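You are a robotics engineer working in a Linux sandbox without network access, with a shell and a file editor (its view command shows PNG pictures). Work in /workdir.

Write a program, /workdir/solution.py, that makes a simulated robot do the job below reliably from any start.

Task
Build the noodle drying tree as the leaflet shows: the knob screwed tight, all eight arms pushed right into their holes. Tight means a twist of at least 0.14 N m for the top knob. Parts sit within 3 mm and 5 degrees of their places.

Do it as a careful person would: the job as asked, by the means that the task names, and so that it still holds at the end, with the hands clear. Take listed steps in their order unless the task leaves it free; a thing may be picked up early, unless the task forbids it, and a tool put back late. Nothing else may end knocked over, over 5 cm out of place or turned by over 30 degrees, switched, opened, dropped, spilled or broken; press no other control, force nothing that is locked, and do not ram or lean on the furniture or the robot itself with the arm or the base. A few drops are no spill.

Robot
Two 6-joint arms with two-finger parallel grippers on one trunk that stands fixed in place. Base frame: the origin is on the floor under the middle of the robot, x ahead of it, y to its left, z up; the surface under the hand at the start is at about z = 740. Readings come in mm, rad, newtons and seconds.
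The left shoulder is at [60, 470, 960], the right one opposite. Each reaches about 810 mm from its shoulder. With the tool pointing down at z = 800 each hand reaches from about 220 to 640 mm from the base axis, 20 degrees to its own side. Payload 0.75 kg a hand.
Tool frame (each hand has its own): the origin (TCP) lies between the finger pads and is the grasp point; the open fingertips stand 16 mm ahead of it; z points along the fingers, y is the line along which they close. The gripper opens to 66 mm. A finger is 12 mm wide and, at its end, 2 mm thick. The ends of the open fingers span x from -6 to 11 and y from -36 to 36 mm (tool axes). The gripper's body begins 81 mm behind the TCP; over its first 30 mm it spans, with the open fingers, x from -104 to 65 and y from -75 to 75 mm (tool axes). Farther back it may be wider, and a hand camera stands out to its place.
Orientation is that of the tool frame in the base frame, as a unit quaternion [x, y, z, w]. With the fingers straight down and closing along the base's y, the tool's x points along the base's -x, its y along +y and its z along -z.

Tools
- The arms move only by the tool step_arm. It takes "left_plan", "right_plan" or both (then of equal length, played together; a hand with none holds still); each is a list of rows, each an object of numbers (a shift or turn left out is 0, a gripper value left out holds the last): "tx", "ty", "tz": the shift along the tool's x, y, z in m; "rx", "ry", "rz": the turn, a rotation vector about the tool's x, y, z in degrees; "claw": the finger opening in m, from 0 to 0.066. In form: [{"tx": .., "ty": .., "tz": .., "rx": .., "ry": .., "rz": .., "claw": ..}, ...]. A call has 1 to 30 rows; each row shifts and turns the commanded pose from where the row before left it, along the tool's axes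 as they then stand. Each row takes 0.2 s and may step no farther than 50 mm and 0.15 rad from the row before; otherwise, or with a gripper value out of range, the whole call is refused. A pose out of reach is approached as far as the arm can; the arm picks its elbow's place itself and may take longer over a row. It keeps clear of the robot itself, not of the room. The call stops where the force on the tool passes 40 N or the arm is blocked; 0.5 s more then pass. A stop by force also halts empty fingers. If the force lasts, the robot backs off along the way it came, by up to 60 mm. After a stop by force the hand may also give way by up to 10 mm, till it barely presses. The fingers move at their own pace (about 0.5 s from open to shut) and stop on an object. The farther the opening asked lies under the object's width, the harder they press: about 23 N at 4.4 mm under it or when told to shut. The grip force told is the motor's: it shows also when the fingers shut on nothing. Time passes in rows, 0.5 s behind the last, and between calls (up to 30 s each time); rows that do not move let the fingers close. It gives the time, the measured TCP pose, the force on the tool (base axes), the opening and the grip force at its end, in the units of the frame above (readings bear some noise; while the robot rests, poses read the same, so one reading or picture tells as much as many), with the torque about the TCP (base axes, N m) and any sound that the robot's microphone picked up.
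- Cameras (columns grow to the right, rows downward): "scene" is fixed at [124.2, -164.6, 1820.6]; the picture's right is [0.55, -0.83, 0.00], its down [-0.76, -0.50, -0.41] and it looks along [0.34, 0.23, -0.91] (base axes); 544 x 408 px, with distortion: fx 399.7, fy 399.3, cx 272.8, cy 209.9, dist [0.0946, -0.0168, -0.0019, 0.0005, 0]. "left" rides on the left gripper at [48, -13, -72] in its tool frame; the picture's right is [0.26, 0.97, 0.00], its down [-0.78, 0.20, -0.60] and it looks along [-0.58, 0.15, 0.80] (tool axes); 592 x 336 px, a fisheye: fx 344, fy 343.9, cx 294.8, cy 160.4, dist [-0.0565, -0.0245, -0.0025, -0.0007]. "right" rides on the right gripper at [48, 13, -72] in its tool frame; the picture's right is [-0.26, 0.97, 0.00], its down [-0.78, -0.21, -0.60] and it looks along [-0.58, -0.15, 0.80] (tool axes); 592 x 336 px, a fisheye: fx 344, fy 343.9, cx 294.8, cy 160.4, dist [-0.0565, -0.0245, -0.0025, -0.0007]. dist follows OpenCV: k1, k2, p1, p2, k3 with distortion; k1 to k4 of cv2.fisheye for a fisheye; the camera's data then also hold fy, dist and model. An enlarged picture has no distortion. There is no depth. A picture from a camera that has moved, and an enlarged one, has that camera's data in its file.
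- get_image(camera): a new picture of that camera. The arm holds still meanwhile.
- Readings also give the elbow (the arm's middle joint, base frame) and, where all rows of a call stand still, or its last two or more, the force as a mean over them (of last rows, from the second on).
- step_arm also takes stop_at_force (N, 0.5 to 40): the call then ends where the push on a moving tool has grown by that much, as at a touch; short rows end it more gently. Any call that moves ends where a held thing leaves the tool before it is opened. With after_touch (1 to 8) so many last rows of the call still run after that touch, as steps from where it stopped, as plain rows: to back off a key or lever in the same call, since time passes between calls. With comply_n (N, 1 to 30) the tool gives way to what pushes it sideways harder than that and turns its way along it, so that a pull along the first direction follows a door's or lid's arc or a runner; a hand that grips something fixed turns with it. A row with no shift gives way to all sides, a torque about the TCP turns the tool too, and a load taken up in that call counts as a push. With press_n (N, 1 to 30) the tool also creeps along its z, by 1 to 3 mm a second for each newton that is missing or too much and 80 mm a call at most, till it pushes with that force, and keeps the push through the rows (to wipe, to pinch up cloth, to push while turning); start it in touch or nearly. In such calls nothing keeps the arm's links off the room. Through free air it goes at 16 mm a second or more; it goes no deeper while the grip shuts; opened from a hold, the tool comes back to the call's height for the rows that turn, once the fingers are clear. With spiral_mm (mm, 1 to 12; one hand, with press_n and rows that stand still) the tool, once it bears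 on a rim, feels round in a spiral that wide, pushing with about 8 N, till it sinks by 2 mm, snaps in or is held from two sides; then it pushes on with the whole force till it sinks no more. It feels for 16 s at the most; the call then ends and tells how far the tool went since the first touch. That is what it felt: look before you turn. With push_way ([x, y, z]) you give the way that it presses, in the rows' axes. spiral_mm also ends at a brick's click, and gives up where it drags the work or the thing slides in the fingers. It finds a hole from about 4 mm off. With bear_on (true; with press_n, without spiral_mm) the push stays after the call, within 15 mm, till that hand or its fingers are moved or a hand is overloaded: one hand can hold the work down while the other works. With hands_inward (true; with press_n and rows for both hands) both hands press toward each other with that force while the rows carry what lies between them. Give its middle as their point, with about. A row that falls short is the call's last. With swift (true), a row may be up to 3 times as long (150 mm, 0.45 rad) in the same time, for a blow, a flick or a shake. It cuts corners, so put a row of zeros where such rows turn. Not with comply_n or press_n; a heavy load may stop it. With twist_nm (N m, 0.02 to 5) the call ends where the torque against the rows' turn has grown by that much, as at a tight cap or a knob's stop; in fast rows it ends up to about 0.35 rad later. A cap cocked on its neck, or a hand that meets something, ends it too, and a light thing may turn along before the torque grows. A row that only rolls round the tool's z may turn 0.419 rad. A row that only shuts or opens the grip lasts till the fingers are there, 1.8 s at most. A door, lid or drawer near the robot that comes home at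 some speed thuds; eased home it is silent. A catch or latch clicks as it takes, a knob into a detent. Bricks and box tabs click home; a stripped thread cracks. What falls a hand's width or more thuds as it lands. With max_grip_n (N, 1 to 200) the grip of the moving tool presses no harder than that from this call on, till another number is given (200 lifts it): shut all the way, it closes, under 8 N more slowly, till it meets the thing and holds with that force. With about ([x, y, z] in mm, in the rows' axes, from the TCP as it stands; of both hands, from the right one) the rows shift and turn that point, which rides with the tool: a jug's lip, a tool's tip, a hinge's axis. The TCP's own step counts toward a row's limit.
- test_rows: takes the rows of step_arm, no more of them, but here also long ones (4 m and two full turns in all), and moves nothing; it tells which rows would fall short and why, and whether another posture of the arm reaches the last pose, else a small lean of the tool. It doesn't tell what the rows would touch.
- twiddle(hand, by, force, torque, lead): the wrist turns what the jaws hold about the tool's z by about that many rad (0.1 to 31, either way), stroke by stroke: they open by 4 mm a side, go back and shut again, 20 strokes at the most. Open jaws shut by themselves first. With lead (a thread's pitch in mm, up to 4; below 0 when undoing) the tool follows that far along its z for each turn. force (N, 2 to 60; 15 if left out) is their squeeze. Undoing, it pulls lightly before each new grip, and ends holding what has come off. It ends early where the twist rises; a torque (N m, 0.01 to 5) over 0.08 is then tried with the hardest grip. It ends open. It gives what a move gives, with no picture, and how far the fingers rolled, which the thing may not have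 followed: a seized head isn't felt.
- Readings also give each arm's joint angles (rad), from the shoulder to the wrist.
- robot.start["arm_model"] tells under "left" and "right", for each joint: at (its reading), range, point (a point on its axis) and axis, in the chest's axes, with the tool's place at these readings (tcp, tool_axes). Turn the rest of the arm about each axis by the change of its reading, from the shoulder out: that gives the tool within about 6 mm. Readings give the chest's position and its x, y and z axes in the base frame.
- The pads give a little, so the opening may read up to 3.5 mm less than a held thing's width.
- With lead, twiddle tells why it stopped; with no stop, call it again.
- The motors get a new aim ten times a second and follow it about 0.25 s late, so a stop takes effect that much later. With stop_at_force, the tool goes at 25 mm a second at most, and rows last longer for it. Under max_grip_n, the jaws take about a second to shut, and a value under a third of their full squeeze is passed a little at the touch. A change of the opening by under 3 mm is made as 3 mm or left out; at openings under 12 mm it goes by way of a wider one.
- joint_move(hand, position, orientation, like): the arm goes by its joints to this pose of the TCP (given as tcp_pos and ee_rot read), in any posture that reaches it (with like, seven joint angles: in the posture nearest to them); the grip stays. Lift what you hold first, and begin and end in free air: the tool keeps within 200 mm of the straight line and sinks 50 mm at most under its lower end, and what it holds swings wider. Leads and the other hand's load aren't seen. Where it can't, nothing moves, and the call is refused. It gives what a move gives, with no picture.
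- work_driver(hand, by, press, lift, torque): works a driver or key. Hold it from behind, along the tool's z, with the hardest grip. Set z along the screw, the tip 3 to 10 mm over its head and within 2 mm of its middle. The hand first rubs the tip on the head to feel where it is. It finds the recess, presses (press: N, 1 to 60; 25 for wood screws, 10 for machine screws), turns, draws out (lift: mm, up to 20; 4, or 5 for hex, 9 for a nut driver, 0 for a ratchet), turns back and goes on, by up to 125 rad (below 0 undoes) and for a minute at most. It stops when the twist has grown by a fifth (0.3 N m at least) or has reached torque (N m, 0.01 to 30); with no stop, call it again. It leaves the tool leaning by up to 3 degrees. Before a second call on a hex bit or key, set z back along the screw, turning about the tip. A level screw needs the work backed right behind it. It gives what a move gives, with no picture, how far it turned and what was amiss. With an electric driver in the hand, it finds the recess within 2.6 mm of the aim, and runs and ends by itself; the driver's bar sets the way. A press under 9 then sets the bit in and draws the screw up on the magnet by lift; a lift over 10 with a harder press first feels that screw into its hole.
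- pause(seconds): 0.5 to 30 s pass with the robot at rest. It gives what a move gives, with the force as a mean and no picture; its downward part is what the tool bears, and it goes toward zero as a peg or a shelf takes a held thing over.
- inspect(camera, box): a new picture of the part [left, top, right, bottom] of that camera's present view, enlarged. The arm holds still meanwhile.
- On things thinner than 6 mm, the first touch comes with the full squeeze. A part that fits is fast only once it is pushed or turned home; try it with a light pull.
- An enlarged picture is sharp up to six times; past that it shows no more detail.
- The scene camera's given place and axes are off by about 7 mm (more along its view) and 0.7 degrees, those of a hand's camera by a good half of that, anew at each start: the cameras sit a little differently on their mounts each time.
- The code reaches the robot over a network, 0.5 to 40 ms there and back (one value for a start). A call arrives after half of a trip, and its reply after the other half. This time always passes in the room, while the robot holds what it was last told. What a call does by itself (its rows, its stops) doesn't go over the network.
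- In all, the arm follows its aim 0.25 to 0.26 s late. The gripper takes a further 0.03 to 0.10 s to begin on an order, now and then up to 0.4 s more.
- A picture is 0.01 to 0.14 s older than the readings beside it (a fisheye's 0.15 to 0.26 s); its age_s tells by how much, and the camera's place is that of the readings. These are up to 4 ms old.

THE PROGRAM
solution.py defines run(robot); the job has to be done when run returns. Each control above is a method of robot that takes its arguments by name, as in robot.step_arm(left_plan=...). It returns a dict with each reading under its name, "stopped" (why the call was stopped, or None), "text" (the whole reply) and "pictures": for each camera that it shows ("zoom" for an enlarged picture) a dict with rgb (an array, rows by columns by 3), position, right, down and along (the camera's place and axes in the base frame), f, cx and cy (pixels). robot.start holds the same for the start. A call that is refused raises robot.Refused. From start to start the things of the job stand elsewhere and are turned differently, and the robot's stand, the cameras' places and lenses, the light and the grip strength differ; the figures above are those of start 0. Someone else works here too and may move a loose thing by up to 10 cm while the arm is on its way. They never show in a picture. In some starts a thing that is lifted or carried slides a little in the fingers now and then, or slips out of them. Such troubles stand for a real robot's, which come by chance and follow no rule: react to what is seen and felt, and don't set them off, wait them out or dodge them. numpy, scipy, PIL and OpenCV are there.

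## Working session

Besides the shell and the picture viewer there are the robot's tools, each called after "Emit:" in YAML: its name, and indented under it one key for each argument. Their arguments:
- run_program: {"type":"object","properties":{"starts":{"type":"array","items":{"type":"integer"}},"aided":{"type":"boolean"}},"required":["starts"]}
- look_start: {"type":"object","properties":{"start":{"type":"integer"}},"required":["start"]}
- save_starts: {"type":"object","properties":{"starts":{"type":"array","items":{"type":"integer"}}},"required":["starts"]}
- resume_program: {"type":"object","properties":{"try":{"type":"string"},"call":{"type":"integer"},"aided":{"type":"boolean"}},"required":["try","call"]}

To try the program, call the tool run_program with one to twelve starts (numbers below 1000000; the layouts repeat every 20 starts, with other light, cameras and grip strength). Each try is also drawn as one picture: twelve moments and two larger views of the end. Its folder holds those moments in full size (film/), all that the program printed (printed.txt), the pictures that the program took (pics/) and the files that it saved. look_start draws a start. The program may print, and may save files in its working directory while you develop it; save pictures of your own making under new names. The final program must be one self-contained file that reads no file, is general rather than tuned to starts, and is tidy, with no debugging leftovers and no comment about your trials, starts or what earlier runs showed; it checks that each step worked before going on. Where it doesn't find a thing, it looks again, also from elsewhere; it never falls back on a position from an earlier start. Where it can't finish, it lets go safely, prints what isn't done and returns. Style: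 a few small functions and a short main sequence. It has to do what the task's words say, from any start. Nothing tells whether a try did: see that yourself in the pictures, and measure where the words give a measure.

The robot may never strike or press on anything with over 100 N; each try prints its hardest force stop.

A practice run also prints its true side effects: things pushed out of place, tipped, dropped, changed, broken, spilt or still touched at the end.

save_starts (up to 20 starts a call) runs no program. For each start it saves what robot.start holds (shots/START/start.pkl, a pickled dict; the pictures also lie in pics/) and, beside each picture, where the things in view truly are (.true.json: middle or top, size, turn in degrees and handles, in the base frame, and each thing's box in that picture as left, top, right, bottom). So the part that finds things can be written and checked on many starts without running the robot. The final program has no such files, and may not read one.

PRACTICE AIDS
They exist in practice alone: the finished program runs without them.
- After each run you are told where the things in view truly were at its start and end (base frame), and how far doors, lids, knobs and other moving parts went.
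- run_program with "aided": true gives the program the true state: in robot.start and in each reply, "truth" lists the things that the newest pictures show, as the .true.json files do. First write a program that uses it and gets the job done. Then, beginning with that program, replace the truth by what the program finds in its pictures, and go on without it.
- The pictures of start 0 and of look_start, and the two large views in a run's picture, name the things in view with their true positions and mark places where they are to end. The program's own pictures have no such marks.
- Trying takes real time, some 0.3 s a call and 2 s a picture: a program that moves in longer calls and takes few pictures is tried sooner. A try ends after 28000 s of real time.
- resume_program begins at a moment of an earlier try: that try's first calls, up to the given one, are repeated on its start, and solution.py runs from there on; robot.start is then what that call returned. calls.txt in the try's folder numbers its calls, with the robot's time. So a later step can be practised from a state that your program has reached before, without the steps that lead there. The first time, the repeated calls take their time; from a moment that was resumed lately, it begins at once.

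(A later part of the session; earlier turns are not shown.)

```bash
cd /workdir; cat src/50_workshop.py src/55_search.py
```

```text
# ---------------------------------------------------------------- the workshop

TUCKED = -0.35, 1.5
HOLDING = np.array([0.0, -0.2, 1.85, 0.0, 1.3, 0.0])
# Shifts of the tool: up, toward the shoulder, back along the fingers and to the side.
WAYS_OUT = np.array([(70, 0, 0, 0), (0, 0, 70, 0), (150, 40, 0, 0), (60, 0, 120, 0), (230, 100, 0, 0), (100, 180, 0, 0),
                     (50, 20, 0, 120), (50, 20, 0, -120), (200, 150, 0, 130), (200, 150, 0, -130)])


def spread(mm, degrees):
    """Spreads for a pose; each may be one number or three, in base axes."""
    return np.r_[np.broadcast_to(mm, 3), np.broadcast_to(degrees, 3) * DEG] + 1e-6


class Room:
    """What one arm and its load have to keep clear of as things stand now, or with the other arm in the posture beside."""

    def __init__(self, shop, arm, without=(), beside=None):
        self.arm, partner = arm, shop.partner(arm)
        self.floor = min([TABLE] + [t.corners[:, 2].min() for t in without])
        self.load = [(t.shape, inv(arm.T) @ t.T) for t in shop.things if t.rides_on(arm)]
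        standing = [(t.shape, t.T) for t in shop.things if not t.rides_on(arm) and t not in without] + shop.keep_out
        self.large = [(shape, inv(T)) for shape, T in standing if shape.solids[0].radius > 100]
        self.points = np.vstack([apply(T, shape.skin) for shape, T in standing] + [np.zeros((1, 3))])
        body = partner.body(partner.q, partner.gap) if beside is None else partner.body(beside, 0)
        self.partner = np.vstack([apply(T, shape.skin) for shape, T in body])

    def make_way(self, shift):
        """Leave the other arm room to make that shift."""
        self.partner = np.r_[self.partner, self.partner + shift]

    def clearance(self, q, gap, loaded=False):
        least, tool = 100.0, self.arm.forward(q)
        for shape, T in self.arm.body(q, gap) + [(shape, tool @ grip) for shape, grip in self.load if loaded]:
            corners, back = apply(T, shape.corners), inv(T)
            least = min(least, corners[:, 2].min() - self.floor, shape.distance(apply(back, self.points)),
                        shape.distance(apply(back, self.partner)) - 10,
                        *(large.distance(apply(N, corners)) for large, N in self.large))
        return least

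    def ways_out(self, q):
        """Postures to pass on leaving q: raised, drawn in, backed off, to the side, or with the arm tucked up."""
        T = self.arm.forward(q)
        inward = unit((self.arm.shoulder - T[:3, 3]) * [1, 1, 0])
        ways = np.array([UP, inward, -T[:3, 2], np.cross(UP, inward)])
        found = [self.arm.solve(pose(shift @ ways) @ T, q) for shift in WAYS_OUT]
        found = [p for p in found if p is not None]
        return found + [np.r_[q[0] + swing, TUCKED, q[3:]] for swing in (0, -0.4, 0.4)]

    def route(self, goal, gap, margin=25):
        """Postures between which the arm can swing to the goal, by the shortest free way; or None."""
        arm = self.arm
        nodes = [goal, arm.q, *self.ways_out(goal), *self.ways_out(arm.q)]
        room = cache(lambda k: self.clearance(nodes[k], gap, True))

        def is_free(a, b):
            steps = between(arm, nodes[a], nodes[b], 20)
            return (b == 1 or room(b) > 0.8 * margin) and all(
                self.clearance(steps[k], gap, True) > min(margin, room(a) - 2 + 3 * k, room(b) - 2 + 3 * (len(steps) - 1 - k))
                for k in sorted(range(len(steps)), key=lambda k: k % 5))

        ways, left = [(0, 0, [0])], set(range(len(nodes)))
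        while ways:
            _, length, way = heapq.heappop(ways)
            if way[-1] in left and (len(way) == 1 or is_free(*way[-2:])):
                if way[-1] == 1:
                    return [nodes[k] for k in way[::-1]]
                left.remove(way[-1])
                for k in left:
                    further = length + 0.3 + norm(nodes[k] - nodes[way[-1]])
                    heapq.heappush(ways, (further + norm(nodes[k] - nodes[1]), further, way + [k]))
        return None


def between(arm, a, b, step):
    """Postures from a to b, about step apart at the tool."""
    ways = [gap_to(arm.forward(a + (b - a) * s), arm.forward(a + (b - a) * (s + 0.25))) for s in (0, 0.25, 0.5, 0.75)]
    length = max(sum(max(norm(way[:3]), 250 * norm(way[3:])) for way in ways), 150 * np.abs(b - a).max())
    count = int(np.ceil(length / step - 0.01))
    return [a + (b - a) * (k + 1) / count for k in range(count)]


def hidden_share(screens, eye, points):
    return np.any([solid.hides(apply(inv(T), eye), apply(inv(T), points)) for shape, T in screens for solid in shape.solids], 0).mean()


def placed(view):
    """A hand's view, placed by its arm's calibration."""
    q = view.angles + view.arm.offset
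    view.T = view.arm.forward(q) @ view.arm.camera
    view.screens = [(shape, inv(view.T) @ T) for shape, T in view.arm.body(q, view.gap)[:2] + view.beside]
    return view


class Workshop:
    """The two arms and what is known of the things on the table."""

    def __init__(self, robot):
        self.robot, readings = robot, dict(robot.start)
        self.left, self.right = Arm(robot, 'left', readings), Arm(robot, 'right', readings)
        self.things, self.keep_out, self.table_edge = [], [], 0.0
        self.last_seen, self.ruled_out = [], {}

    def partner(self, arm):
        return self.right if arm is self.left else self.left

    def nearest_first(self, point):
        return sorted((self.left, self.right), key=lambda arm: norm(arm.shoulder - point))

    def all(self, kind):
        return [thing for thing in self.things if thing.kind == kind]

    def __getitem__(self, kind):
        return self.all(kind)[0]

    def loose(self):
        return [thing for thing in self.things if thing.carrier is None]

    def load(self, arm):
        return next((thing for thing in self.things if thing.carrier is arm), None)

    def lose(self, part):
        self.things.remove(part)
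        self.last_seen = [part.at]

    def room_at(self, points, things, overhang=0):
        """How far points on the table are from its near edge, from the zones to keep out of and from these things."""
        shapes = [(thing.shape, thing.T) for thing in things] + self.keep_out
        sides = [ConvexHull(apply(T, shape.corners)[:, :2]).equations for shape, T in shapes]
        return np.min([points[..., 0] + overhang - self.table_edge] + [(points[..., :2] @ s[:, :2].T + s[:, 2]).max(-1) for s in sides], 0)

    def park(self, arm):
        """Put an arm out of the way; one that holds a part stays over the table."""
        rest = HOLDING if self.load(arm) else arm.rest
        if np.abs(arm.q - rest).max() > 0.2:
            self.travel(arm, rest)

    def travel(self, arm, goal):
        """Swing the arm to a posture by a free way."""
        room = Room(self, arm)
        route = room.route(goal, arm.gap) or room.route(goal, arm.gap, 12) or room.route(goal, arm.gap, 3)
        if route is None:
            raise Trouble(f'no free way for the {arm.side} arm')
        arm.swing(arm.q)
        steps = [q for a, b in zip(route, route[1:]) for q in between(arm, a, b, 6)]
        for straight_wrist, stretch in itertools.groupby(steps, key=lambda q: abs(q[4]) < 0.16):
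            stretch = list(stretch)
            if straight_wrist:
                arm.swing(stretch[-1])
            else:
                eased = 0.5 - 0.5 * np.cos(np.linspace(0, np.pi, len(stretch) // 4 + 3)[1:])
                arm.follow([stretch[k] for k in np.round(eased * (len(stretch) - 1)).astype(int)])

    def look(self, arm, points=None):
        """A view from the arm's camera, enlarged around the points if there are any."""
        arm.call('pause', seconds=0.5)
        if points is None:
            picture = self.robot.get_image(camera=arm.side)['pictures'][arm.side]
        else:
            window = Lens(arm.picture).window(apply(inv(arm.T @ arm.camera), points))
            picture = self.robot.inspect(camera=arm.side, box=window)['pictures']['zoom']
        view = View(picture)
        view.arm, view.points, view.angles, view.gap = arm, points, arm.angles(view.told @ inv(arm.told_camera)), arm.gap
        view.poses = {thing: thing.T @ inv(thing.place) for thing in self.things}
        partner = self.partner(arm)
        view.beside = partner.body(partner.q, partner.gap)
        return placed(view)

    def refine(self, views, loose, shaky=(), reach=6.0):
        """Fit the poses of the loose things {thing: spread}, carriers first, and of the shaky views' cameras.

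        Returns, for each thing, the share of its outline that found an edge.
        """
        things, shaky = list(loose), list(shaky)
        poses = [thing.T for thing in things]
        then = [[view.poses[t] @ t.place if isinstance(t.carrier, Arm) else t.T for t in things] for view in views]
        hidden = [(t.shape, t.T) for t in self.things if t not in loose]

        def moved(stood, x):
            shifts = {}
            for thing, T, dx in zip(things, stood, x.reshape(-1, 6)):
                shifts[thing] = shifts.get(thing.carrier, np.eye(4)) @ nudged(T @ thing.pivot, dx) @ inv(T @ thing.pivot)
            return [shifts[thing] @ T for thing, T in zip(things, stood)]

        def model(x):
            sway = dict(zip(shaky, x.reshape(-1, 6)[len(things):]))
            cameras = [inv(nudged(view.T, sway[view]) if view in sway else view.T) for view in views]
            return [camera @ T for camera, stood in zip(cameras, then) for T in moved(stood, x)]

        spreads = np.concatenate([*loose.values()] + [spread(1.5, 0.3)] * len(shaky))
        x = None
        for grain, reaches in (reach / 10, (10, 7, 5)), (reach / 25, (7, 4)), (reach / 60, (5, 3, 2.5)):
            coarse = [v.shrunk(grain * v.f[0] / max(min(norm(gap_to(v.T, T)[:3]) for T in poses), 80), hidden) for v in views]
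            x, found, count = fit([(v, t.shape) for v in coarse for t in things], model, spreads, reaches, x)
        for thing, T in zip(things, moved(poses, x)):
            thing.T = T
        for view, dx in zip(shaky, x.reshape(-1, 6)[len(things):]):
            view.T = nudged(view.T, dx)
        found, count = (a.reshape(len(views), -1).sum(0) for a in (found * count, count))
        return dict(zip(things, found / (count + 10)))

    def watch(self, arm, points, azimuth, dip, distance, subjects=(), unlike=()):
        """Bring the arm's camera to look at some points, as nearly as it can in that azimuth and that steeply down.

        The azimuth counts from the shoulder's bearing, inward. The direction differs from those of the views unlike.
        The other hand is left room to go on with a part that it holds.
        """
        partner, room, options = self.partner(arm), Room(self, arm), []
        point, gap = np.mean(points, 0), arm.gap if self.load(arm) else OPEN
        if held := self.load(partner):
            room.make_way(-40 * held.axis)
            room.make_way(retreat(partner, held))
        for aside, steeper, farther, roll in itertools.product(range(-75, 76, 15), (0, -10, -22, -35, 12, 25), (0, 50, 110), (0, 30, -30)):
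            heading = bearing(point - arm.shoulder) - arm.sign * (azimuth + aside) * DEG
            q = arm.viewing(point, heading, (dip + steeper) * DEG, distance + farther, roll * DEG)
            if q is not None and abs(q[4]) > 0.2 and dip + steeper > -8:
                options.append((0.5 * strain(q) + abs(aside) / 20 + abs(steeper) / 15 + farther / 70 + abs(roll) / 80, q))
        screens = partner.body(partner.q, partner.gap) + [(t.shape, t.T) for t in self.things if t not in subjects]
        spots = [[p for p in around(middle, 14) if all(shape.distance(apply(inv(T), [p])) > 1 for shape, T in screens)]
                 or [middle + 14 * UP] for middle in points]
        postures = [q for _, q in sorted(options, key=lambda option: option[0])]

        @cache
        def flaws(k):
            eye = (arm.forward(postures[k]) @ arm.camera)[:3, 3]
            alike = max([abs(unit(eye - point) @ unit(view.T[:3, 3] - point)) - 0.68 for view in unlike] + [0])
            hidden = max(hidden_share(screens + arm.body(postures[k], OPEN)[:2], eye, group) for group in spots)
            return int((hidden + 4 * alike) / 0.34)

        free = (q for grade in range(3) for k, q in enumerate(postures) if flaws(k) == grade and room.clearance(q, gap, True) > 20)
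        for q in itertools.islice(free, 12):
            if room.route(q, arm.gap, 12):
                self.travel(arm, q)
                return arm.set_gap(gap) if gap - arm.gap > 3 else None
        raise Trouble(f'no place for the {arm.side} camera')


# ---------------------------------------------------------------- looking for things

FLIP = pose(R=turn([np.pi, 0, 0]))
LYING = turn([0, np.pi / 2, 0])
KIT = {'post': 1, 'red hub': 1, 'dark hub': 1, 'long sleeve': 1, 'washer': 1, 'short sleeve': 1, 'knob': 1, 'dowel': 8}
SLABS = 'parts board', 'dowel board', 'base'
REDNESS = {'red hub': (0.55, 2), 'dark hub': (0.1, 0.55), 'knob': (0.15, 0.6), 'washer': (-0.1, 0.5)}


def spot_slab(views, kind, low, high, yaws):
    """The pose of a board or the base, found by its being bluer or redder than the table on all four sides."""
    width, depth, height = np.ptp(SHAPES[kind].solids[0].corners, axis=0)
    plan = Plan(views, low, high, TABLE + height, 6)
    tint = plan.tint(RED, GREEN) if kind == 'base' else plan.tint(BLUE, RED)
    edges, options = plan.rises(tint.clip(np.median(tint[plan.cover > 0.05]))), []
    sides = [Shape([line]).outline(UP, 6) for line in frame(width, depth, 0).lines]
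    for R in map(yawed, yaws):
        scores = np.prod([plan.scores(edges, points @ R.T, ways @ R.T).clip(0) + 0.05 for points, ways in sides], 0)
        options.append((scores.max(), R, plan.points.reshape(-1, 3)[scores.argmax()]))
    _, R, (x, y, _) = max(options, key=lambda option: option[0])
    return pose([x, y, TABLE + half_length(kind)], R)


def ways_to_rest(kind):
    """A part's axes at rest, the height of what it rests on, and the yaws in degrees that differ from above."""
    if kind in ('post', 'dowel'):
        return [(LYING, height, range(0, 180, 3)) for height in (4, 18)]
    return [(np.eye(3), 4, range(0, 90, 15) if 'hub' in kind else [0])] + [(LYING, 4, range(0, 180, 12))] * (kind != 'washer')


def from_above(shape, R):
    eye = 400 * R[2]
    points, ways = shape.outline(eye, 3)
    seen = ~np.any([solid.hides(eye, points) for solid in shape.solids], 0)
    return points[seen] @ R.T, ways[seen] @ R.T


def guesses(shop, views, kind, centre, radius):
    """Poses at which a part's outline shows all round from above, and its colour too."""
    known = [(t.shape, t.T) for t in shop.things if 'board' not in t.kind]
    for R, height, yaws in ways_to_rest(kind):
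        points, ways = from_above(SHAPES[kind], R)
        z, rim = TABLE + height - (SHAPES[kind].corners @ R[2]).min(), radius + norm(points).max()
        plan = Plan(views, centre - rim, centre + rim, z + np.median(points[:, 2]), 2.5, known)
        (least, most), redness = REDNESS.get(kind, (0.0, 0.6)), cv2.blur(plan.tint(RED, GREEN), (5, 5))
        possible = (redness > least) & (redness < most) & (shop.room_at(plan.points, []) > 0)
        for point in shop.ruled_out.get(kind, []):
            possible &= level_span(plan.points, point) > 15
        sides = [np.cos(bearing((points / np.ptp(points, axis=0).clip(1)).T) - k * np.pi / 2) > 0.7 for k in range(4)]
        scores = possible * np.array([np.prod([plan.scores(plan.edges, points[s] @ Y.T, ways[s] @ Y.T) for s in sides], 0)
                                      for Y in map(yawed, np.radians(yaws))])
        for _ in range(3):
            k, row, column = np.unravel_index(scores.argmax(), scores.shape)
            if scores.max() > 0.1 ** 4:
                yield pose([*plan.points[row, column, :2], z], yawed(yaws[k] * DEG) @ R)
            scores[:, norm(plan.points - plan.points[row, column]) < 25] = 0


def best_views(views, point):
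    def merit(view):
        pixel = view.pixels_of(point)
        return (view.shows(pixel, 20) and view.clear[int(pixel[1]), int(pixel[0])]) / norm(point - view.T[:3, 3])
    return [view for view in sorted(views, key=merit, reverse=True)[:6] if merit(view)]


def agreement(shop, views, thing, play, reach=6.0):
    """Fit one thing to the views. Enlarged ones show more than their cameras' places are known to, so these may sway."""
    views = [copy(view) for view in views]
    return shop.refine(views, {thing: play}, [view for view in views if view.model is None and len(views) > 1], reach)[thing]


def likeliest(shop, views, part, poses, play, reach=6.0):
    """Fit a part from the one of these poses that the views bear out best. Returns how well they do."""
    options = []
    for part.T in poses:
        options.append((shop.refine(views, {part: play}, reach=reach)[part], part.T))
    share, part.T = max(options, key=lambda option: option[0])
    return share


def best_fit(shop, views, kind, poses, least):
    """A part at the one of these poses that the views bear out best, or None."""
    options = [(least, None)]
    for T in poses:
        part, near = Thing(kind, T, sure=False), best_views(views, T[:3, 3])
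        if len(near) > 1:
            options.append((agreement(shop, near, part, spread(4, [6, 6, 15])), part))
    return max(options, key=lambda option: option[0])[1]


def spot(shop, views, kind, poses, least):
    """Add the part that is at one of these poses, if any is. The knob's and the post's ends take a second look."""
    part = best_fit(shop, views, kind, poses, least)
    if part and kind == 'knob':
        axes = [np.eye(3), FLIP[:3, :3]] + [yawed(k * np.pi / 5) @ LYING for k in range(10)]
        part = best_fit(shop, views, kind, [pose(part.at, R) for R in axes], 0)
    if part and kind == 'post':
        part = best_fit(shop, views, kind, [backed(part.T, s) @ end for s in range(-48, 49, 8) for end in (np.eye(4), FLIP)], 0)
    if part:
        part.level_out(np.pi if kind == 'knob' else 4 * DEG)
        shop.things.append(part)
    return part


def confirm(shop, views, thing, least=0.33, reach=6.0):
    """Refine the pose of a thing that lies still, if the views show it there."""
    T = thing.T
    if agreement(shop, views, thing, spread([4, 4, 3 if thing.entered else 0.8], [0.7, 0.7, 5]), reach) < least:
        thing.T = T
        return False
    thing.level_out(np.pi if thing.kind == 'knob' else 4 * DEG)
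    return True


def sweep(shop, centre):
    """Views of the table all round a point."""
    arm, views = shop.nearest_first(centre)[0], []
    shop.park(shop.partner(arm))
    for shift in (-130, -130), (100, -130), (200, 0), (100, 130), (-130, 130), (-50, 0):
        with suppress(Trouble):
            shop.watch(arm, [np.r_[centre[:2] + shift, TABLE]], 0, 65, 380, shop.things)
            views.append(shop.look(arm))
    return views


def follow_up(shop, views, slab):
    """Find a board or the base again after it has been moved. Returns whether the views show it."""
    T = slab.T
    slab.T = spot_slab(views, slab.kind, slab.at - 260, slab.at + 260, bearing(T[:3, 0]) + np.arange(-44, 45, 2) * DEG)
    found = confirm(shop, views, slab)
    slab.T = slab.T if found else T
    return found


def take_stock(shop, views, centre):
    """Check the loose things that the views show, then look in them for the parts that are missing.

    A part that shows neither at its old place nor elsewhere is left to a closer look.
    """
    doubted = []
    for thing in shop.loose():
        near = best_views(views, thing.at)
        if len(near) < 2 or confirm(shop, near, thing):
            continue
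        if thing.kind in SLABS:
            follow_up(shop, views, thing)
        else:
            shop.things.remove(thing)
            doubted.append(thing)
    for kind, count in KIT.items():
        for _ in range(count - len(shop.all(kind))):
            spot(shop, views, kind, guesses(shop, views, kind, centre, 270), 0.35)
    for part in doubted:
        if len(shop.all(part.kind)) < KIT[part.kind] and all(norm(part.at - other.at) > 15 for other in shop.things):
            shop.things.append(part)


def locate_base(shop):
    """Look at the base, and search for it if it is not there."""
    base = shop['base']
    arm = min(shop.nearest_first(base.at), key=lambda arm: shop.load(arm) is not None)
    shop.park(shop.partner(arm))
    shop.watch(arm, [base.at], 0, 55, 330, shop.things)
    if not confirm(shop, [shop.look(arm, base.corners)], base, 0.5, 10) and not follow_up(shop, sweep(shop, base.at), base):
        raise Trouble('the base is not seen')


def locate(shop, part):
    """Look closely at a loose part, from three sides if need be. Returns the part as it lies there, or None."""
    arm, views = shop.nearest_first(part.at)[0], []
    shop.park(shop.partner(arm))
    for azimuth, dip in (0, 60), (45, 45), (-45, 45):
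        with suppress(Trouble):
            shop.watch(arm, [part.at], azimuth, dip, 190 + part.shape.solids[0].radius, [part], views)
            views.append(shop.look(arm, np.vstack([part.corners, around(part.at, 55)])))
            if part.sure and confirm(shop, views, part, 0.4):
                return part
    if len(views) < 2 and part.sure:
        raise Trouble(f'no good look at the {part.kind}')
    shop.things.remove(part)
    seen = spot(shop, views, part.kind, [part.T, *guesses(shop, views, part.kind, part.at, 30)], 0.3)
    if seen:
        seen.sure = True
    elif part.sure:
        shop.last_seen = [part.at]
    else:
        shop.ruled_out.setdefault(part.kind, []).append(part.at)
    return seen


def find(shop, kind):
    """A loose part of that kind: one that is known, else one near the last place, else one anywhere on the table."""
    def known():
        parts = sorted((part for part in shop.loose() if part.kind == kind), key=lambda part: (part.attempts // 2, not part.sure, -part.at[1]))
        return locate(shop, parts[0]) if parts else None

    if part := known():
        return part
    near = shop.table_edge + 150
    for centre in shop.last_seen + [(near, 0), (near, 320), (near, -320), (near + 220, 320), (near + 180, 0)]:
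        centre = np.r_[centre[:2], TABLE]
        views = sweep(shop, centre)
        for _ in range(2):
            take_stock(shop, views, centre)
            if part := known():
                return part
    raise Hopeless(f'found no {kind} on the table')
```

```bash
cd /workdir; cat src/57_survey.py src/60_handle.py
```

```text
# ---------------------------------------------------------------- the survey

# The left arm's views for the calibration; the right arm's are their mirror images. Per view: the point
# looked at, the azimuth from the shoulder's bearing, the dip, the distance and the roll (mm and degrees).
SCAN = ((450, 150, 40, 70, 450, 0), (450, 300, 20, 80, 350, 0), (600, 300, 20, 60, 400, 0), (450, 300, -20, 40, 450, -90),
        (500, 0, 0, 40, 450, -90), (500, 0, 40, 40, 450, -90), (450, 150, 40, 40, 400, 45), (450, 150, -40, 105, 300, 90))
# Rounds of the calibration, from coarse to fine: how far the pictures are shrunk, and the reaches in pixels.
ROUNDS = [[(12, (6, 5, 4, 3)), (8, (5, 4, 3))], [(8, (6, 4, 3)), (5, (5, 4))], [(3, (6, 4, 3)), (2, (4, 3)), (1, (4, 3, 2))]]
ROBOT_PLATE = box((-200, 205), (-650, 650), (740, 835))
LEAFLET = Shape(solids=[Solid([(x, y, z) for x, z in ((0, 740), (155, 1010), (400, 740), (400, 1010)) for y in (-620, 0)])])


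def scan(shop, arm):
    shop.park(shop.partner(arm))
    for x, y, aside, dip, distance, roll in SCAN:
        point = np.array([x, arm.sign * y, TABLE])
        heading = bearing(point - arm.shoulder) + arm.sign * aside * DEG
        shop.travel(arm, arm.viewing(point, heading, dip * DEG, distance, arm.sign * roll * DEG))
        yield shop.look(arm)


def calibrate(shop, views, things, stages):
    """Fit the joints' offsets, the mounts of shoulders and cameras, and the things' places to the views.

    Returns the share of the outlines that found an edge.
    """
    arms, stood = (shop.left, shop.right), [thing.T for thing in things]
    spreads = np.r_[np.tile(np.r_[np.full(6, 2 * DEG), spread(4, 0.3), spread(1.5, 0.25)], 2), np.tile([50, 50, 0.3], len(things))]
    x = np.zeros(len(spreads))
    x[:36] = np.ravel([np.r_[a.offset, gap_to(a.told_camera, a.camera), gap_to(pose(a.shoulder), a.mount)] for a in arms])

    def model(x):
        for arm, (offset, camera, mount) in zip(arms, x[:36].reshape(2, 3, 6)):
            arm.offset, arm.camera, arm.mount = offset, nudged(arm.told_camera, camera), nudged(pose(arm.shoulder), mount)
        poses, seen = [slid(T, dx) for T, dx in zip(stood, x[36:].reshape(-1, 3))], []
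        for view in views:
            tool = inv(view.arm.camera)
            room = tool @ inv(view.arm.forward(view.angles + view.arm.offset))
            seen += [room @ T for T in poses] + [tool @ pose([0, side * view.gap / 2, 0]) for side in FINGER_EDGES]
        return seen

    shapes = [thing.shape for thing in things] + list(FINGER_EDGES.values())
    for factor, reaches in stages:
        coarse = [view.shrunk(factor) for view in views]
        x, found, count = fit([(view, shape) for view in coarse for shape in shapes], model, spreads, reaches, x)
        model(x)
        views = [placed(view) for view in views]
    for thing, T, dx in zip(things, stood, x[36:].reshape(-1, 3)):
        thing.T = slid(T, dx)
    return np.average(found, weights=count + 1e-6)


def table_edge(views, base):
    plan = Plan(views, (130, -400), (base.at[0] - 110, 400), TABLE, 4)
    return plan.points[0, np.argmax(plan.edges[0].mean(0) * plan.rises(plan.tint(RED, GREEN))[0].mean(0)), 0]


def survey(shop):
    """Calibrate the arms on the boards and the base, then find the parts."""
    shop.things = []
    shop.keep_out = [(box((150, 1100), (-600, 750), (740, 870)) + box((600, 1100), (-600, 750), (870, 1020)), np.eye(4))]
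    left, right = list(scan(shop, shop.left)), list(scan(shop, shop.right))
    slant, square = np.arange(-30, 31, 3) * DEG, np.arange(0, 90, 3) * DEG
    for stages in ROUNDS:
        shop.things = [Thing(kind, spot_slab(views, kind, (200, y0), (800, y1), yaws)) for kind, views, y0, y1, yaws in (
            ('parts board', left, -50, 650, slant), ('dowel board', right, -600, 100, slant), ('base', left + right, -300, 300, square))]
        found = calibrate(shop, left + right, shop.things, stages)
    if found < 0.5:
        raise Trouble('the calibration does not fit the pictures')
    shop.table_edge, rack = table_edge(left + right, shop['base']), shop['dowel board'].T
    shop.keep_out = [(ROBOT_PLATE, np.eye(4)), (LEAFLET, pose([rack[0, 3] + 120, 0, 0]))]
    shop.things += [Thing('dowel', rack @ pose([0, y, 18.5], LYING)) for y in np.arange(-122.5, 123, 35)]
    shop.things += [Thing('post', shop['parts board'].T @ pose([3, 115, 21], LYING))]
    centre = shop['parts board'].at + [45, 0, 0]
    take_stock(shop, left + right + sweep(shop, centre), centre)
    return True


# ---------------------------------------------------------------- taking and carrying

# Per part, in the order of preference: the hand's leans from the part's axis in degrees (below zero with the
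# camera toward the part's top), the heights on that axis to grip at, and how far toward the fingertips it lies.
GRIPS = {
    'post': ((68, 76, 84), (-46, -30, -10, 20, 42, 82), (0, 8, 12)),
    'long sleeve': ((55, 65, 75), (20, 32), (0, 6)),
    'dark hub': ((42, 48, 30), (5, 7, 9), (2, 6)),
    'short sleeve': ((45, 55, 65), (4, 10), (0, 6)),
    'red hub': ((25, 35, 15, 45), (4, 6, 8), (2, 6)),
    'washer': ((20, 30, 10, 38), (1.5, 3, 4, 5), (11.5,)),
    'knob': ((0,), (2, 5), (8,)),
    'dowel': ((-60, 60, -75, 75, 90, -90), (20, 0, 35, 50), (7, 11, 13.5)),
}
PASSING_GRIPS = dict(GRIPS, knob=((48, 35, 60, 135), (0, 2), (8, 11)), dowel=((55, -55, 62, -62, 70, -70, 85, -85), (28, 20), (7, 11, 13.5)))
SECOND_GRIPS = dict(GRIPS, dowel=((60, -60, 45, -45, 75, -75, 30, 82, -82, 90, -90), (35, 20, 50, 61), (7, 11)))
DRAGGING_GRIPS = (68, 62, 76), (-46, -38), (0, 8)
WIDTHS = {'post': 14, 'long sleeve': 32, 'short sleeve': 32, 'dark hub': 60, 'red hub': 60, 'washer': 40, 'knob': 30, 'dowel': 9}
RELEASE = {kind: width + 12 for kind, width in WIDTHS.items()} | {'dowel': 36}
RETREAT = dict.fromkeys(WIDTHS, 45) | {'knob': 24}


class Seat:
    """A part's place on its anchor, or in the room. It may go there turned by any multiple of pitch degrees.

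    It comes along -z: it is measured at the height hover, and enters its seat at the height entry.
    """

    def __init__(self, kind, anchor, place, entry, hover, pitch, lying=False):
        self.kind, self.anchor, self.place, self.lying = kind, anchor, place, lying
        self.entry, self.hover, self.pitch = entry, hover, pitch
        turns = [yawed(angle * DEG) for angle in range(0, 360, pitch)]
        self.spins = [a @ LYING @ b for a in turns for b in turns] if lying else turns
        self.spin, self.fastened = self.spins[0], kind != 'knob'

    @property
    def T(self):
        return self.anchor.T @ self.place if self.anchor else self.place

    def above(self, height):
        return self.T @ pose([0, 0, height], self.spin)

    def tool(self, part, height):
        return self.above(height) @ inv(part.place)

    def close_in(self, part, height, tries):
        """Settle a held part at that height, with its leading end in line."""
        part.carrier.settle(self.tool(part, height), tries, backed(part.place, half_length(part.kind)), 0.4)

    def height(self, part):
        return (inv(self.T) @ part.T)[2, 3]

    def engages(self, part):
        """Whether the part is in line with the seat, and no higher than where it hovers."""
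        offset = inv(self.T) @ part.T
        return norm(offset[:2, 3]) < 12 and -8 < offset[2, 3] < self.hover + 8 and offset[2, 2] > 0.95

    def take_spin_of(self, part):
        self.spin = max(self.spins, key=lambda spin: np.sum(self.T[:3, :3] @ spin * part.T[:3, :3]))

    def rest_of_way(self, part):
        """This seat for a part that engages it already, and keeps its spin."""
        self.take_spin_of(part)
        return Seat(self.kind, self.anchor, self.place @ pose(R=self.spin), self.entry, self.height(part), 360)

    def postures(self, arm, grip):
        """The costs, spins and hovering postures with which a part in that grip can be seated, best first."""
        options, spin = [], self.spin
        for self.spin in self.spins:
            high = arm.solve(self.above(self.hover + 4) @ grip)
            low = None if high is None else arm.solve(self.above(0) @ grip)
            if low is not None:
                upward = max((self.above(0) @ grip)[2, 2] + 0.3, 0)
                options.append((strain(high) + strain(low) + 2 * np.abs(high - low).max() + 3 * upward, self.spin, high))
        self.spin = spin
        return sorted(options, key=lambda option: option[0])

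    def choose(self, room, grip):
        """Settle on the best spin for which the hand's way is free; returns the hovering posture or None."""
        for _, self.spin, q in self.postures(room.arm, grip)[:16]:
            down = room.arm.straight(q, self.above(0) @ grip, 25)
            back = down and room.arm.straight(down[-1], backed(self.above(0) @ grip, RETREAT[self.kind]), 25)
            if back and all(room.clearance(p, RELEASE[self.kind]) > 1 for p in [q] + down + back):
                return q
        return None


def on_knob(shop, arm, lean, aside):
    """The tool's pose with shut fingertips on top of the knob; its lean, and its turn from the shoulder's bearing, in degrees."""
    top = apply(shop['knob'].T, half_length('knob') * UP)
    R = pointing(bearing(top - arm.shoulder) + aside * DEG, lean * DEG)
    return pose(top - R @ FINGERTIP, R)


def standing_by(shop, arm, seat):
    """The posture of the arm that does not seat the part. For a dowel, it needs room to steady the tree."""
    return arm.solve(on_knob(shop, arm, 55, 0)) if seat.kind == 'dowel' and seat.anchor else arm.rest


def run_up(part):
    """From how far the hand comes up to a part. There is little reach to spare over the stud."""
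    return 27 if part.kind == 'knob' and part.entered else 55


def plan_grasp(shop, arm, part, seat, grips, shifts=()):
    """The best free grasp that also reaches the seat: the tool's pose in the part's frame, and the opening.

    The other hand makes these shifts from where it is; with none, it goes out of the way.
    """
    options, seating = [], {}
    for (i, lean), (j, height), (k, depth) in itertools.product(*map(enumerate, grips)):
        for azimuth in range(0, 360, 90 if part.kind == 'post' else 15):
            grip = pose([0, 0, height], pointing(azimuth * DEG, lean * DEG)) @ pose([-4.5 * (lean != 0), 0, -depth])
            key = i, j, k, azimuth % seat.pitch
            for side in (np.eye(4), FLIP)[:1 if part.kind in ('post', 'knob') or seat.engages(part) else 2]:
                T = part.T @ side @ grip
                q = arm.solve(T) if T[2, 2] < -0.15 else None
                if q is not None:
                    if key not in seating:
                        seating[key] = min([option[0] for option in seat.postures(arm, grip)] + [np.inf])
                    options.append((strain(q) + seating[key] / 2 + 0.2 * (i + j + k) + 3 * abs(T[2, 1]), key, grip, side, q))
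    partner = shop.partner(arm)
    room, later = (Room(shop, arm, [part], q) for q in (None if shifts else partner.rest, standing_by(shop, partner, seat)))
    for shift in shifts:
        room.make_way(shift)
    blocked, routes = set(), 5
    for cost, key, grip, side, q in sorted(options, key=lambda option: option[0])[:400]:
        for opening in np.minimum(WIDTHS[part.kind] + np.array([16, 9]), OPEN):
            if cost < np.inf and routes and key not in blocked and room.clearance(q, opening) > 1.5:
                path = arm.straight(q, backed(part.T @ side @ grip, run_up(part)), 14)
                if not path or any(room.clearance(p, opening) < 3 for p in path):
                    continue
                if seat.choose(later, grip) is None:
                    blocked.add(key)
                elif room.route(path[-1], opening, 12):
                    part.T = part.T @ side
                    return grip, opening
                else:
                    routes -= 1
                break
    return None


def holds(arm, part):
    return abs(arm.gap + 1.5 - WIDTHS[part.kind]) < 3.5


def come_up(shop, arm, part, grip, opening):
    """Bring the open hand to just before a part. Returns its view from there."""
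    arm.set_gap(opening)
    shop.travel(arm, arm.solve(backed(part.T @ grip, run_up(part)), arm.solve(part.T @ grip)))
    return shop.look(arm, np.vstack([part.corners, around(part.at, 40)]))


def close_on(arm, part, grip):
    T = part.T @ grip
    arm.glide(backed(T, 26))
    arm.settle(backed(T, 26), 3, along=0.4)
    arm.glide(backed(T, 3), 6)
    arm.settle(T)
    arm.set_gap(0)
    if not holds(arm, part):
        let_go(arm, part)
        raise Trouble(f'the fingers did not close on the {part.kind}')
    part.ride_on(arm)
    part.place[1, 3], part.attempts = 0, 0


def take(shop, arm, part, grip, opening):
    """Close the hand on a part, after a last look from just before it."""
    planned = part.at
    if not confirm(shop, [come_up(shop, arm, part, grip, opening)], part, SEEN, 8):
        raise Trouble(f'the {part.kind} is no longer where it was')
    if norm(part.at - planned) > 7:
        raise Trouble(f'the {part.kind} has moved')
    close_on(arm, part, grip)


def retreat(arm, part):
    return -RETREAT[part.kind] * arm.T[:3, 2]


def let_go(arm, part):
    arm.relax()
    arm.set_gap(RELEASE[part.kind])
    arm.glide(pose(retreat(arm, part)) @ arm.T, 8)


def carry(shop, arm, part, seat):
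    """Bring a held part to hover over its seat. Returns whether the arm reaches it."""
    q = seat.choose(Room(shop, arm, beside=standing_by(shop, shop.partner(arm), seat)), inv(part.place))
    if q is not None:
        shop.park(shop.partner(arm))
        shop.travel(arm, q)
        arm.glide(seat.tool(part, seat.hover), 2)
    return q is not None


def places_to_put_down(shop, arm, kind, taker, avoid=()):
    """Seats on the bare table within the arm's reach, the handiest for the taker first."""
    points = np.array([(x, y, TABLE) for x in range(260, 700, 30) for y in range(-500, 560, 30)])
    standing = [thing for thing in shop.things if not isinstance(thing.carrier, Arm)]
    room = shop.room_at(points, [*standing, *avoid]) - SHAPES[kind].solids[0].radius
    cost = np.maximum(level_span(points, taker.shoulder), 480) - 2 * np.minimum(room, 30)
    best = [points[k] for k in np.argsort(cost) if room[k] > 12 and level_span(points[k], arm.shoulder) < 680][:24:2]
    upright = [Seat(kind, None, pose(point + half_length(kind) * UP), 0, 25, 15) for point in best]
    lying = [Seat(kind, None, pose(point + (WIDTHS[kind] / 2 + drop) * UP), 0, 25, 45, lying=True) for drop in (0, 8, 16) for point in best]
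    return lying if kind in ('post', 'dowel') else upright + lying * (kind == 'knob')


def ways_back(part):
    """The seat of a post or a dowel where it was taken from, if it is one."""
    if part.kind in ('post', 'dowel') and part.taken_from is not None:
        seat = Seat(part.kind, None, lifted(part.taken_from, 1.5), 0, 25, 90 if part.kind == 'post' else 15, lying=True)
        seat.spins = [spin for spin in seat.spins if abs(spin[0, 2]) > 0.99]
        yield seat


def meeting_places(shop, giver):
    """Seats in the air over the tree, where a dowel lies across between the arms."""
    return [Seat('dowel', None, pose([shop['post'].at[0] + x, 0, z], turn([side * giver.sign * np.pi / 2, 0, 0])), 0, 0, 15)
            for side in (-1, 1) for x, z in ((110, 1030), (40, 1060), (-30, 1080))]


def stopovers(shop, arm, seat):
    """Where an arm can leave a part that it cannot bring to its seat, so that it can be taken on from there."""
    if seat.kind == 'dowel':
        yield from meeting_places(shop, arm)
        return
    if seat.kind == 'knob':
        yield seat
    taker = shop.nearest_first(seat.T[:3, 3])[0]
    for place in places_to_put_down(shop, arm, seat.kind, taker):
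        if place.lying or plan_grasp(shop, taker, Thing(seat.kind, place.T), seat, GRIPS[seat.kind]):
            yield place


def choose_hand(shop, part, ways):
    """The arm, grip and opening for the first of the ways (arm, seat, grips) that is open. The other arm makes way."""
    for arm, seat, grips in ways:
        if grasp := plan_grasp(shop, arm, part, seat, grips):
            shop.park(shop.partner(arm))
            return arm, *grasp
    raise Trouble(f'no hand can take the {part.kind}')


def pick(shop, part, ways, lift=50):
    arm, grip, opening = choose_hand(shop, part, ways)
    take(shop, arm, part, grip, opening)
    if lift:
        part.taken_from = pose(part.at, yawed(bearing(part.axis)))
        arm.glide(lifted(arm.T, lift))
    return arm


def ways_to_go_on(shop, part, seat):
    return ((arm, seat.rest_of_way(part), SECOND_GRIPS[part.kind]) for arm in shop.nearest_first(part.at))


def fetch(shop, part, seat):
    """Take a part so that it can go to its seat, or else so that it can be passed on."""
    arms = shop.nearest_first(part.at)
    part.attempts += 1
    if seat.engages(part):
        return pick(shop, part, ways_to_go_on(shop, part, seat), lift=0)
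    direct = ((arm, seat, GRIPS[part.kind]) for arm in arms)
    passing = ((arm, stop, PASSING_GRIPS[part.kind]) for arm in arms for stop in stopovers(shop, arm, seat))
    return pick(shop, part, itertools.chain(direct, passing))


def put_down(shop, arm, part, seats):
    for seat in seats:
        if carry(shop, arm, part, seat):
            arm.glide(seat.tool(part, 6), 4)
            for height in 2, -1.5:
                arm.settle(seat.tool(part, height), 1)
            part.ride_on(None)
            part.sure = False
            return let_go(arm, part)
    raise Trouble(f'no place to put the {part.kind} down')


def set_aside(shop, part, avoid=()):
    """Put a part back, or down on the bare table, clear of the things to avoid."""
    def places(arm):
        return places_to_put_down(shop, arm, part.kind, arm, avoid)

    if not isinstance(part.carrier, Arm):
        pick(shop, part, ((arm, place, PASSING_GRIPS[part.kind]) for arm in shop.nearest_first(part.at) for place in places(arm)))
    put_down(shop, part.carrier, part, [*ways_back(part), *places(part.carrier)])


def hand_over(shop, giver, part, seat):
    taker = shop.partner(giver)
    for meeting in meeting_places(shop, giver):
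        if carry(shop, giver, part, meeting) and (grasp := plan_grasp(shop, taker, part, seat, GRIPS[part.kind], [retreat(giver, part)])):
            giver.relax()
            take(shop, taker, part, *grasp)
            return let_go(giver, part)
    raise Trouble(f'the {part.kind} cannot change hands')
```

```bash
cd /workdir; cat dev/sea.py | head -80; cat dev/z1.py | head -150; cat dev/lg.sh
```

```text
# offline evaluation of the measurement of a seated dowel
exec(open('/workdir/dev/r1.py').read())
import time
FILES = sorted(glob.glob('/workdir/runs/065*/sea_*.pkl'))
def setup(f):
    shop, views, dowel, truth = load(f); SHOP[:] = [shop]
    hub = dowel.carrier
    seat = min(dowel_seats(shop, hub.kind), key=lambda s: norm(s.T[:3, 3] - dowel.at)); seat.take_spin_of(dowel)
    h = [t for t in truth if t['name'] == hub.kind]
    ds = [t for t in truth if t['name'] == 'dowel arm' and norm(np.array(t['centre']) - dowel.at) < 25]
    true = norm((np.array(ds[0]['centre']) - h[0]['centre'])[:2]) - 82 if h and ds else np.nan
    return shop, views, dowel, seat, true
def finish(shop, views, dowel, seat, play=1):
    dowel.shape = DOWEL_END
    s = likeliest(shop, views, dowel, [backed(dowel.T, -height) for height in range(-2, 13, 2)], spread(play, 0), 3)
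    dowel.shape = SHAPES['dowel']
    return s
def v0(shop, views, dowel, seat):
    measure(shop, views, dowel, spread(0.5, [2, 2, 3]), spread([2, 2, 0.5], [0, 0, 1]), views, 0.5); finish(shop, views, dowel, seat)
def v1(shop, views, dowel, seat):
    measure(shop, views, dowel, spread(0.2, [0.5, 0.5, 2]), spread([2, 2, 1.5], [0, 0, 1]), views, 0.2); finish(shop, views, dowel, seat)
def v2(shop, views, dowel, seat):
    measure(shop, views, dowel, spread(0.5, [2, 2, 3]), spread([2, 2, 2], [0, 0, 1]), [], 0.5); finish(shop, views, dowel, seat)
def v3(shop, views, dowel, seat):
    measure(shop, views, dowel, spread(0.5, [2, 2, 3]), spread([2, 2, 0.5], [0, 0, 1]), views, 0.5); finish(shop, views[:1], dowel, seat, 0.5)
def v4(shop, views, dowel, seat):
    measure(shop, views, dowel, spread(0.5, [2, 2, 3]), spread([2, 2, 0.5], [0, 0, 1]), views, 0.5); finish(shop, views[1:], dowel, seat, 0.5)
def v5(shop, views, dowel, seat):
    measure(shop, views, dowel, spread(0.2, [0.5, 0.5, 2]), spread([2, 2, 1.5], [0, 0, 1]), views, 0.2); finish(shop, views, dowel, seat)
    measure(shop, views, dowel, spread(0.2, [0.5, 0.5, 2]), spread([2, 2, 1.5], [0, 0, 1]), views, 0.2); finish(shop, views, dowel, seat, 0.5)
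def one(job):
    f, names = job; out = {}
    for name in names:
        shop, views, dowel, seat, true = setup(f)
        try: globals()[name](shop, views, dowel, seat); out[name] = (inv(seat.T) @ dowel.T)[:3, 3].tolist()
        except Trouble: out[name] = [np.nan] * 3
    return json.dumps(dict(f=f.split('runs/')[1], hub=seat.anchor.kind, side=views[0].arm.side, true=true, az=float(np.degrees(bearing(seat.T[:3, 2]))), **out))
if __name__ == '__main__':
    if os.environ.get('MORE'): exec(open(os.environ['MORE']).read())
    pmap(one, [(f, sys.argv[1:]) for f in FILES[::int(os.environ.get('EVERY', 1))]])

# ======== logging of a whole run
def _now(shop): return f'[{shop.robot.n} t{shop.left.readings["time_s"]:.0f} c{time.process_time():.0f}]'
def _truth(shop, kinds, near=None):
    out = ''
    for t in shop.robot.last_truth or []:
        k = NAMES.get(t['name'], t['name'])
        if k in kinds and (near is None or k != 'dowel' or norm(np.array(t['centre']) - near) < 30):
            out += f" | TRUE {k} {t['centre']} y{t['yaw']} t{t['tilt']} {t['foot_top_z']}"
    return out
def _wrap(name, before=None, after=None):
    f = globals()[name]
    def g(*a, **k):
        if before: before(*a, **k)
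        r = f(*a, **k)
        if after: after(r, *a, **k)
        return r
    globals()[name] = g
_wrap('take', lambda shop, arm, part, grip, op: print(_now(shop), f'take {part.kind} {arm.side} lean {np.degrees(np.arccos(-grip[2,2])):.0f} h {grip[2,3]:.0f} open {op:.0f} at {part.at}'),
      lambda r, shop, arm, part, grip, op: print(f'     gap {arm.gap} miss {gs(gap_to(part.place, inv(grip)))}'))
_wrap('locate', None, lambda r, shop, part: print(_now(shop), 'locate', part.kind, ps(r.T) if r else None, _truth(shop, [part.kind], part.at)))
_wrap('locate_base', None, lambda r, shop: print(_now(shop), 'base', ps(shop['base'].T), _truth(shop, ['base'])))
_wrap('work_spot', None, lambda r, shop: print('     spot', r[0], [t.kind for t in r[1]]))
_wrap('sweep', lambda shop, c: print(_now(shop), 'sweep', c))
_wrap('put_down', lambda shop, arm, part, seats: print(_now(shop), 'put down', part.kind))
_wrap('screw_down', None, lambda r, shop, arm, knob: print('     screwed', arm.reading('moment'), arm.T[:3, 3]))
def _radii(shop, T=None):
    T = T or shop.robot._r.get_image(camera='scene').get('truth', []); g = {t['name']: np.array(t['centre']) for t in T}; out = []
    for t in T:
        c = np.array(t['centre']); hub = 'dark hub' if c[2] < 915 else 'red hub'
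        if t['name'] == 'dowel arm' and 860 < c[2] < 975 and hub in g:
            d = c - g[hub]; out.append((hub[0], round(bearing(d) / DEG), round(float(norm(d[:2])) - 82, 1)))
    return ' '.join(f'{h}{a}:{r}' for h, a, r in sorted(out))
def _true_dowel(shop, part, seat):
    T = shop.robot.last_truth or []; hub = [t for t in T if t['name'] == seat.anchor.kind]
    ds = [t for t in T if t['name'] == 'dowel arm' and norm(np.array(t['centre']) - part.at) < 25]
    if not hub or not ds: return ''
    d = np.array(ds[0]['centre']) - hub[0]['centre']
    return f"TRUE h {norm(d[:2]) - 82:.1f} dz {d[2]} hub {hub[0]['centre']} y{hub[0]['yaw']} dowel y{ds[0]['yaw']} t{ds[0]['tilt']}"
def _tilt(shop): return f'tilt {np.degrees(shop["post"].axis[:2])}'
def _fresh(shop):
    if AIDED[0]: shop.robot.last_truth = shop.robot._r.get_image(camera='scene').get('truth', [])
def _hs(r, shop, part, seat, view):
    if FRESH: _fresh(shop)
    print(_now(shop), f'  height {r:.1f} off {(inv(seat.T) @ part.T)[:2, 3]} {_tilt(shop)}', _true_dowel(shop, part, seat), _radii(shop, shop.robot.last_truth) if FRESH else '')
FRESH = False
_wrap('height_seen', None, _hs)
_pressing_pose = pressing_pose
def pressing_pose(shop, arm, *a):
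    T, q = _pressing_pose(shop, arm, *a); arm.press_at = T
    print(_now(shop), f'  press {arm.side} lean {np.degrees(np.arccos(-T[2,2])):.0f} aside {np.degrees(wrap(bearing(T[:3,2]) - bearing(T[:3,3] - arm.shoulder))):.0f} strain {strain(q):.2f}')
    return T, q
_play = Arm.play
def play(arm, rows, **o):
    T = arm.T; _play(arm, rows, **o)
    if o.get('bear_on'): arm.pressed = arm.T; print(f'     pressed: before {gap_to(arm.press_at, T)[:3]} after {gap_to(arm.press_at, arm.T)[:3]} F {arm.reading("ft_force")}')
Arm.play = play
_wrap('wiggle', lambda arm, part, seat, h: print(f'     wiggle from {seat.height(part):.1f}'))
_wrap('push_home', lambda shop, part, seat: print(_now(shop), f'push home from {seat.height(part):.1f}'))
_wrap('come_up', lambda shop, arm, part, grip, op: traceback.extract_stack()[-3].name != 'take' and print(_now(shop), f'  come up {part.kind} {arm.side} lean {np.degrees(np.arccos(-grip[2,2])):.0f} h {grip[2,3]:.0f}'))
_wrap('is_seated', None, lambda r, shop, part, seat: print(_now(shop), 'seated', part.kind, r, (inv(seat.T) @ part.T)[:3, 3],
      _true_dowel(shop, part, seat) + ' ALL ' + (_radii(shop) if AIDED[0] else '') if part.kind == 'dowel' else _truth(shop, [part.kind, 'post'], part.at)))
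_measure = measure
def measure(shop, views, part, *a, **k):
    caller = traceback.extract_stack()[-2].name
    if caller == 'see_in_hub': dump((shop, views, part, shop.robot.last_truth), f'sea_{shop.robot.n}.pkl')
    return _measure(shop, views, part, *a, **k)
AIDED = [False]
_wrap('recover', lambda shop, *a: print('     at', '>'.join(f.name for f in traceback.extract_tb(sys.exc_info()[2])[1:] if f.name != 'g')))
import sys
_refine = Workshop.refine
def refine(shop, views, loose, shaky=(), reach=6.0):
    before = {t: t.T for t in loose}
    r = _refine(shop, views, loose, shaky, reach)
    caller = [f.name for f in traceback.extract_stack() if f.name not in ('g', 'refine', 'agreement')]
    if caller[-2:] == ['measure'] * 2: caller.pop()
    if caller[-1] == 'measure' or caller[-2] in ('take', 'locate', 'locate_base', 'regrip') or caller[-1] in ('steadying', 'push_home'):
        if caller[-1] in ('steadying', 'push_home'): caller.append('')
        ts = list(loose); ts = [ts[0]] + ts[1:][-1:] if len(ts) < 3 or ts[-1].kind not in PLAY or isinstance(ts[-1].carrier, Arm) else [ts[0], ts[-1]]
        print('       fit', caller[-2], ' | '.join(f'{t.kind} {r[t]:.2f} d {gs(gap_to(before[t], t.T))}' for t in ts))
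        dbg(shop, views, list(loose), '_' + caller[-2])
    return r
Workshop.refine = refine
_persist = persist
RESUME = None
def persist(shop, step, *seat, **k):
    shop.step_no = getattr(shop, 'step_no', 0) + 1
    if shop.step_no <= getattr(shop, 'skip', 0): return True
    def counted(shop, *seat):
        shop.sub_no = getattr(shop, 'sub_no', 0) + 1
        shop.step_no -= 1; shop.n_calls = shop.robot.n; dump(shop, f'cp_c{shop.robot.n}.pkl'); shop.step_no += 1
        return step(shop, *seat)
    r = _persist(shop, counted, *seat, **k)
    if step is survey: print('survey', [(t.kind, t.at.round().tolist()) for t in shop.things if t.kind != 'dowel'], 'edge', shop.table_edge)
    checkpoint(shop, shop.step_no)
    if shop.step_no >= STOP_AFTER: raise Hopeless('enough')
    return r
STOP_AFTER = 99
_Workshop_init = Workshop.__init__
def _init(self, robot):
    if RESUME:
        old = resume(robot, *RESUME); self.__dict__ = old.__dict__; self.skip, self.step_no = old.step_no, 0
        for t in self.things: t.attempts = getattr(t, 'attempts', 0); t.taken_from = getattr(t, 'taken_from', None)
    else: _Workshop_init(self, Counted(robot))
    SHOP[:] = [self]; AIDED[0] = 'truth' in robot.start or bool(RESUME)
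Workshop.__init__ = _init
_spot = spot
def spot(shop, views, kind, poses, least):
    if traceback.extract_stack()[-2].name == 'locate':
        poses = list(poses); dump((shop, views, kind, poses), f'loc_{shop.robot.n}.pkl')
    return _spot(shop, views, kind, poses, least)
_follow = Arm.follow
def follow(arm, path, learn=0.0):
    q0 = arm.q
    try: _follow(arm, path, learn)
    finally:
        names = [f.name for f in traceback.extract_stack() if f.name not in ('g', 'follow')]
        g = gap_to(arm.forward(path[-1]), arm.T)
        with open('leads.pkl', 'ab') as f: pickle.dump(dict(n=arm.robot.n, side=arm.side, names=names[-3:], q0=q0 - arm.offset, path=np.array(path) - arm.offset, command=arm.command, q=arm.q - arm.offset, learn=learn, load=SHOP[0].load(arm) is not None), f)
        with open('moves.txt', 'a') as f:
            print(arm.robot.n, arm.side[0], '>'.join(names[-3:]), f'len {norm(gap_to(arm.forward(q0), arm.forward(path[-1]))[:3]):.1f} miss {g[:3].round(1)} {norm(g[3:]) / DEG:.1f} dq {((arm.q - path[-1]) / DEG).round(2)} F {arm.reading("ft_force")} gap {arm.gap}', file=f)
Arm.follow = follow
_set_gap = Arm.set_gap
def set_gap(arm, gap, **o):
    T = arm.T; _set_gap(arm, gap, **o)
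    with open('moves.txt', 'a') as f: print(arm.robot.n, arm.side[0], f'set_gap {gap:.0f} -> {arm.gap} moved {gap_to(T, arm.T)[:3].round(1)} F {arm.reading("ft_force")}', file=f)
Arm.set_gap = set_gap
_roll = Arm.roll
def roll(arm, to, step=0.4, **o):
    T = arm.T; r = _roll(arm, to, step, **o)
    with open('moves.txt', 'a') as f: print(arm.robot.n, arm.side[0], f'roll {to:.2f} -> {arm.q[5]:.2f} {r} moved {gap_to(T, arm.T)[:3].round(1)} F {arm.reading("ft_force")} M {arm.reading("moment")}', file=f)
    return r
Arm.roll = roll
_look = Workshop.look
def look(shop, arm, points=None):
    v = _look(shop, arm, points); os.makedirs('views', exist_ok=True)
    dump(dict(side=arm.side, angles=v.angles, gap=v.gap, beside=v.beside, position=list(v.picture['position']), f=v.picture['f'],
              things=[(t.kind, t.T) for t in shop.things]), f'views/{shop.robot.n:04d}.pkl')
    return v
Workshop.look = look
import builtins
def print(*a, file=None, **k):
    if file: return builtins.print(*a, file=file, **k)
    with open('log.txt', 'a') as f: builtins.print(*a, file=f, **k)
    if str(a[0]).startswith('Stopped'): builtins.print(*a)
#!/bin/bash
# dev/lg.sh RUN [FROM_CHECKPOINT]: the log without the routine lines
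cd /workdir
if [ -z "$2" ]; then cat runs/$1/log.txt; else sed -n "/CHECKPOINT $2 /,\$p" runs/$1/log.txt; fi | grep -v "fit locate\|locate dowel \[\|^     gap\|fit take\|\] base \[\|fit height\|fit regrip\|fit see_\|fit is_seated" | cut -c1-${W:-200}
```

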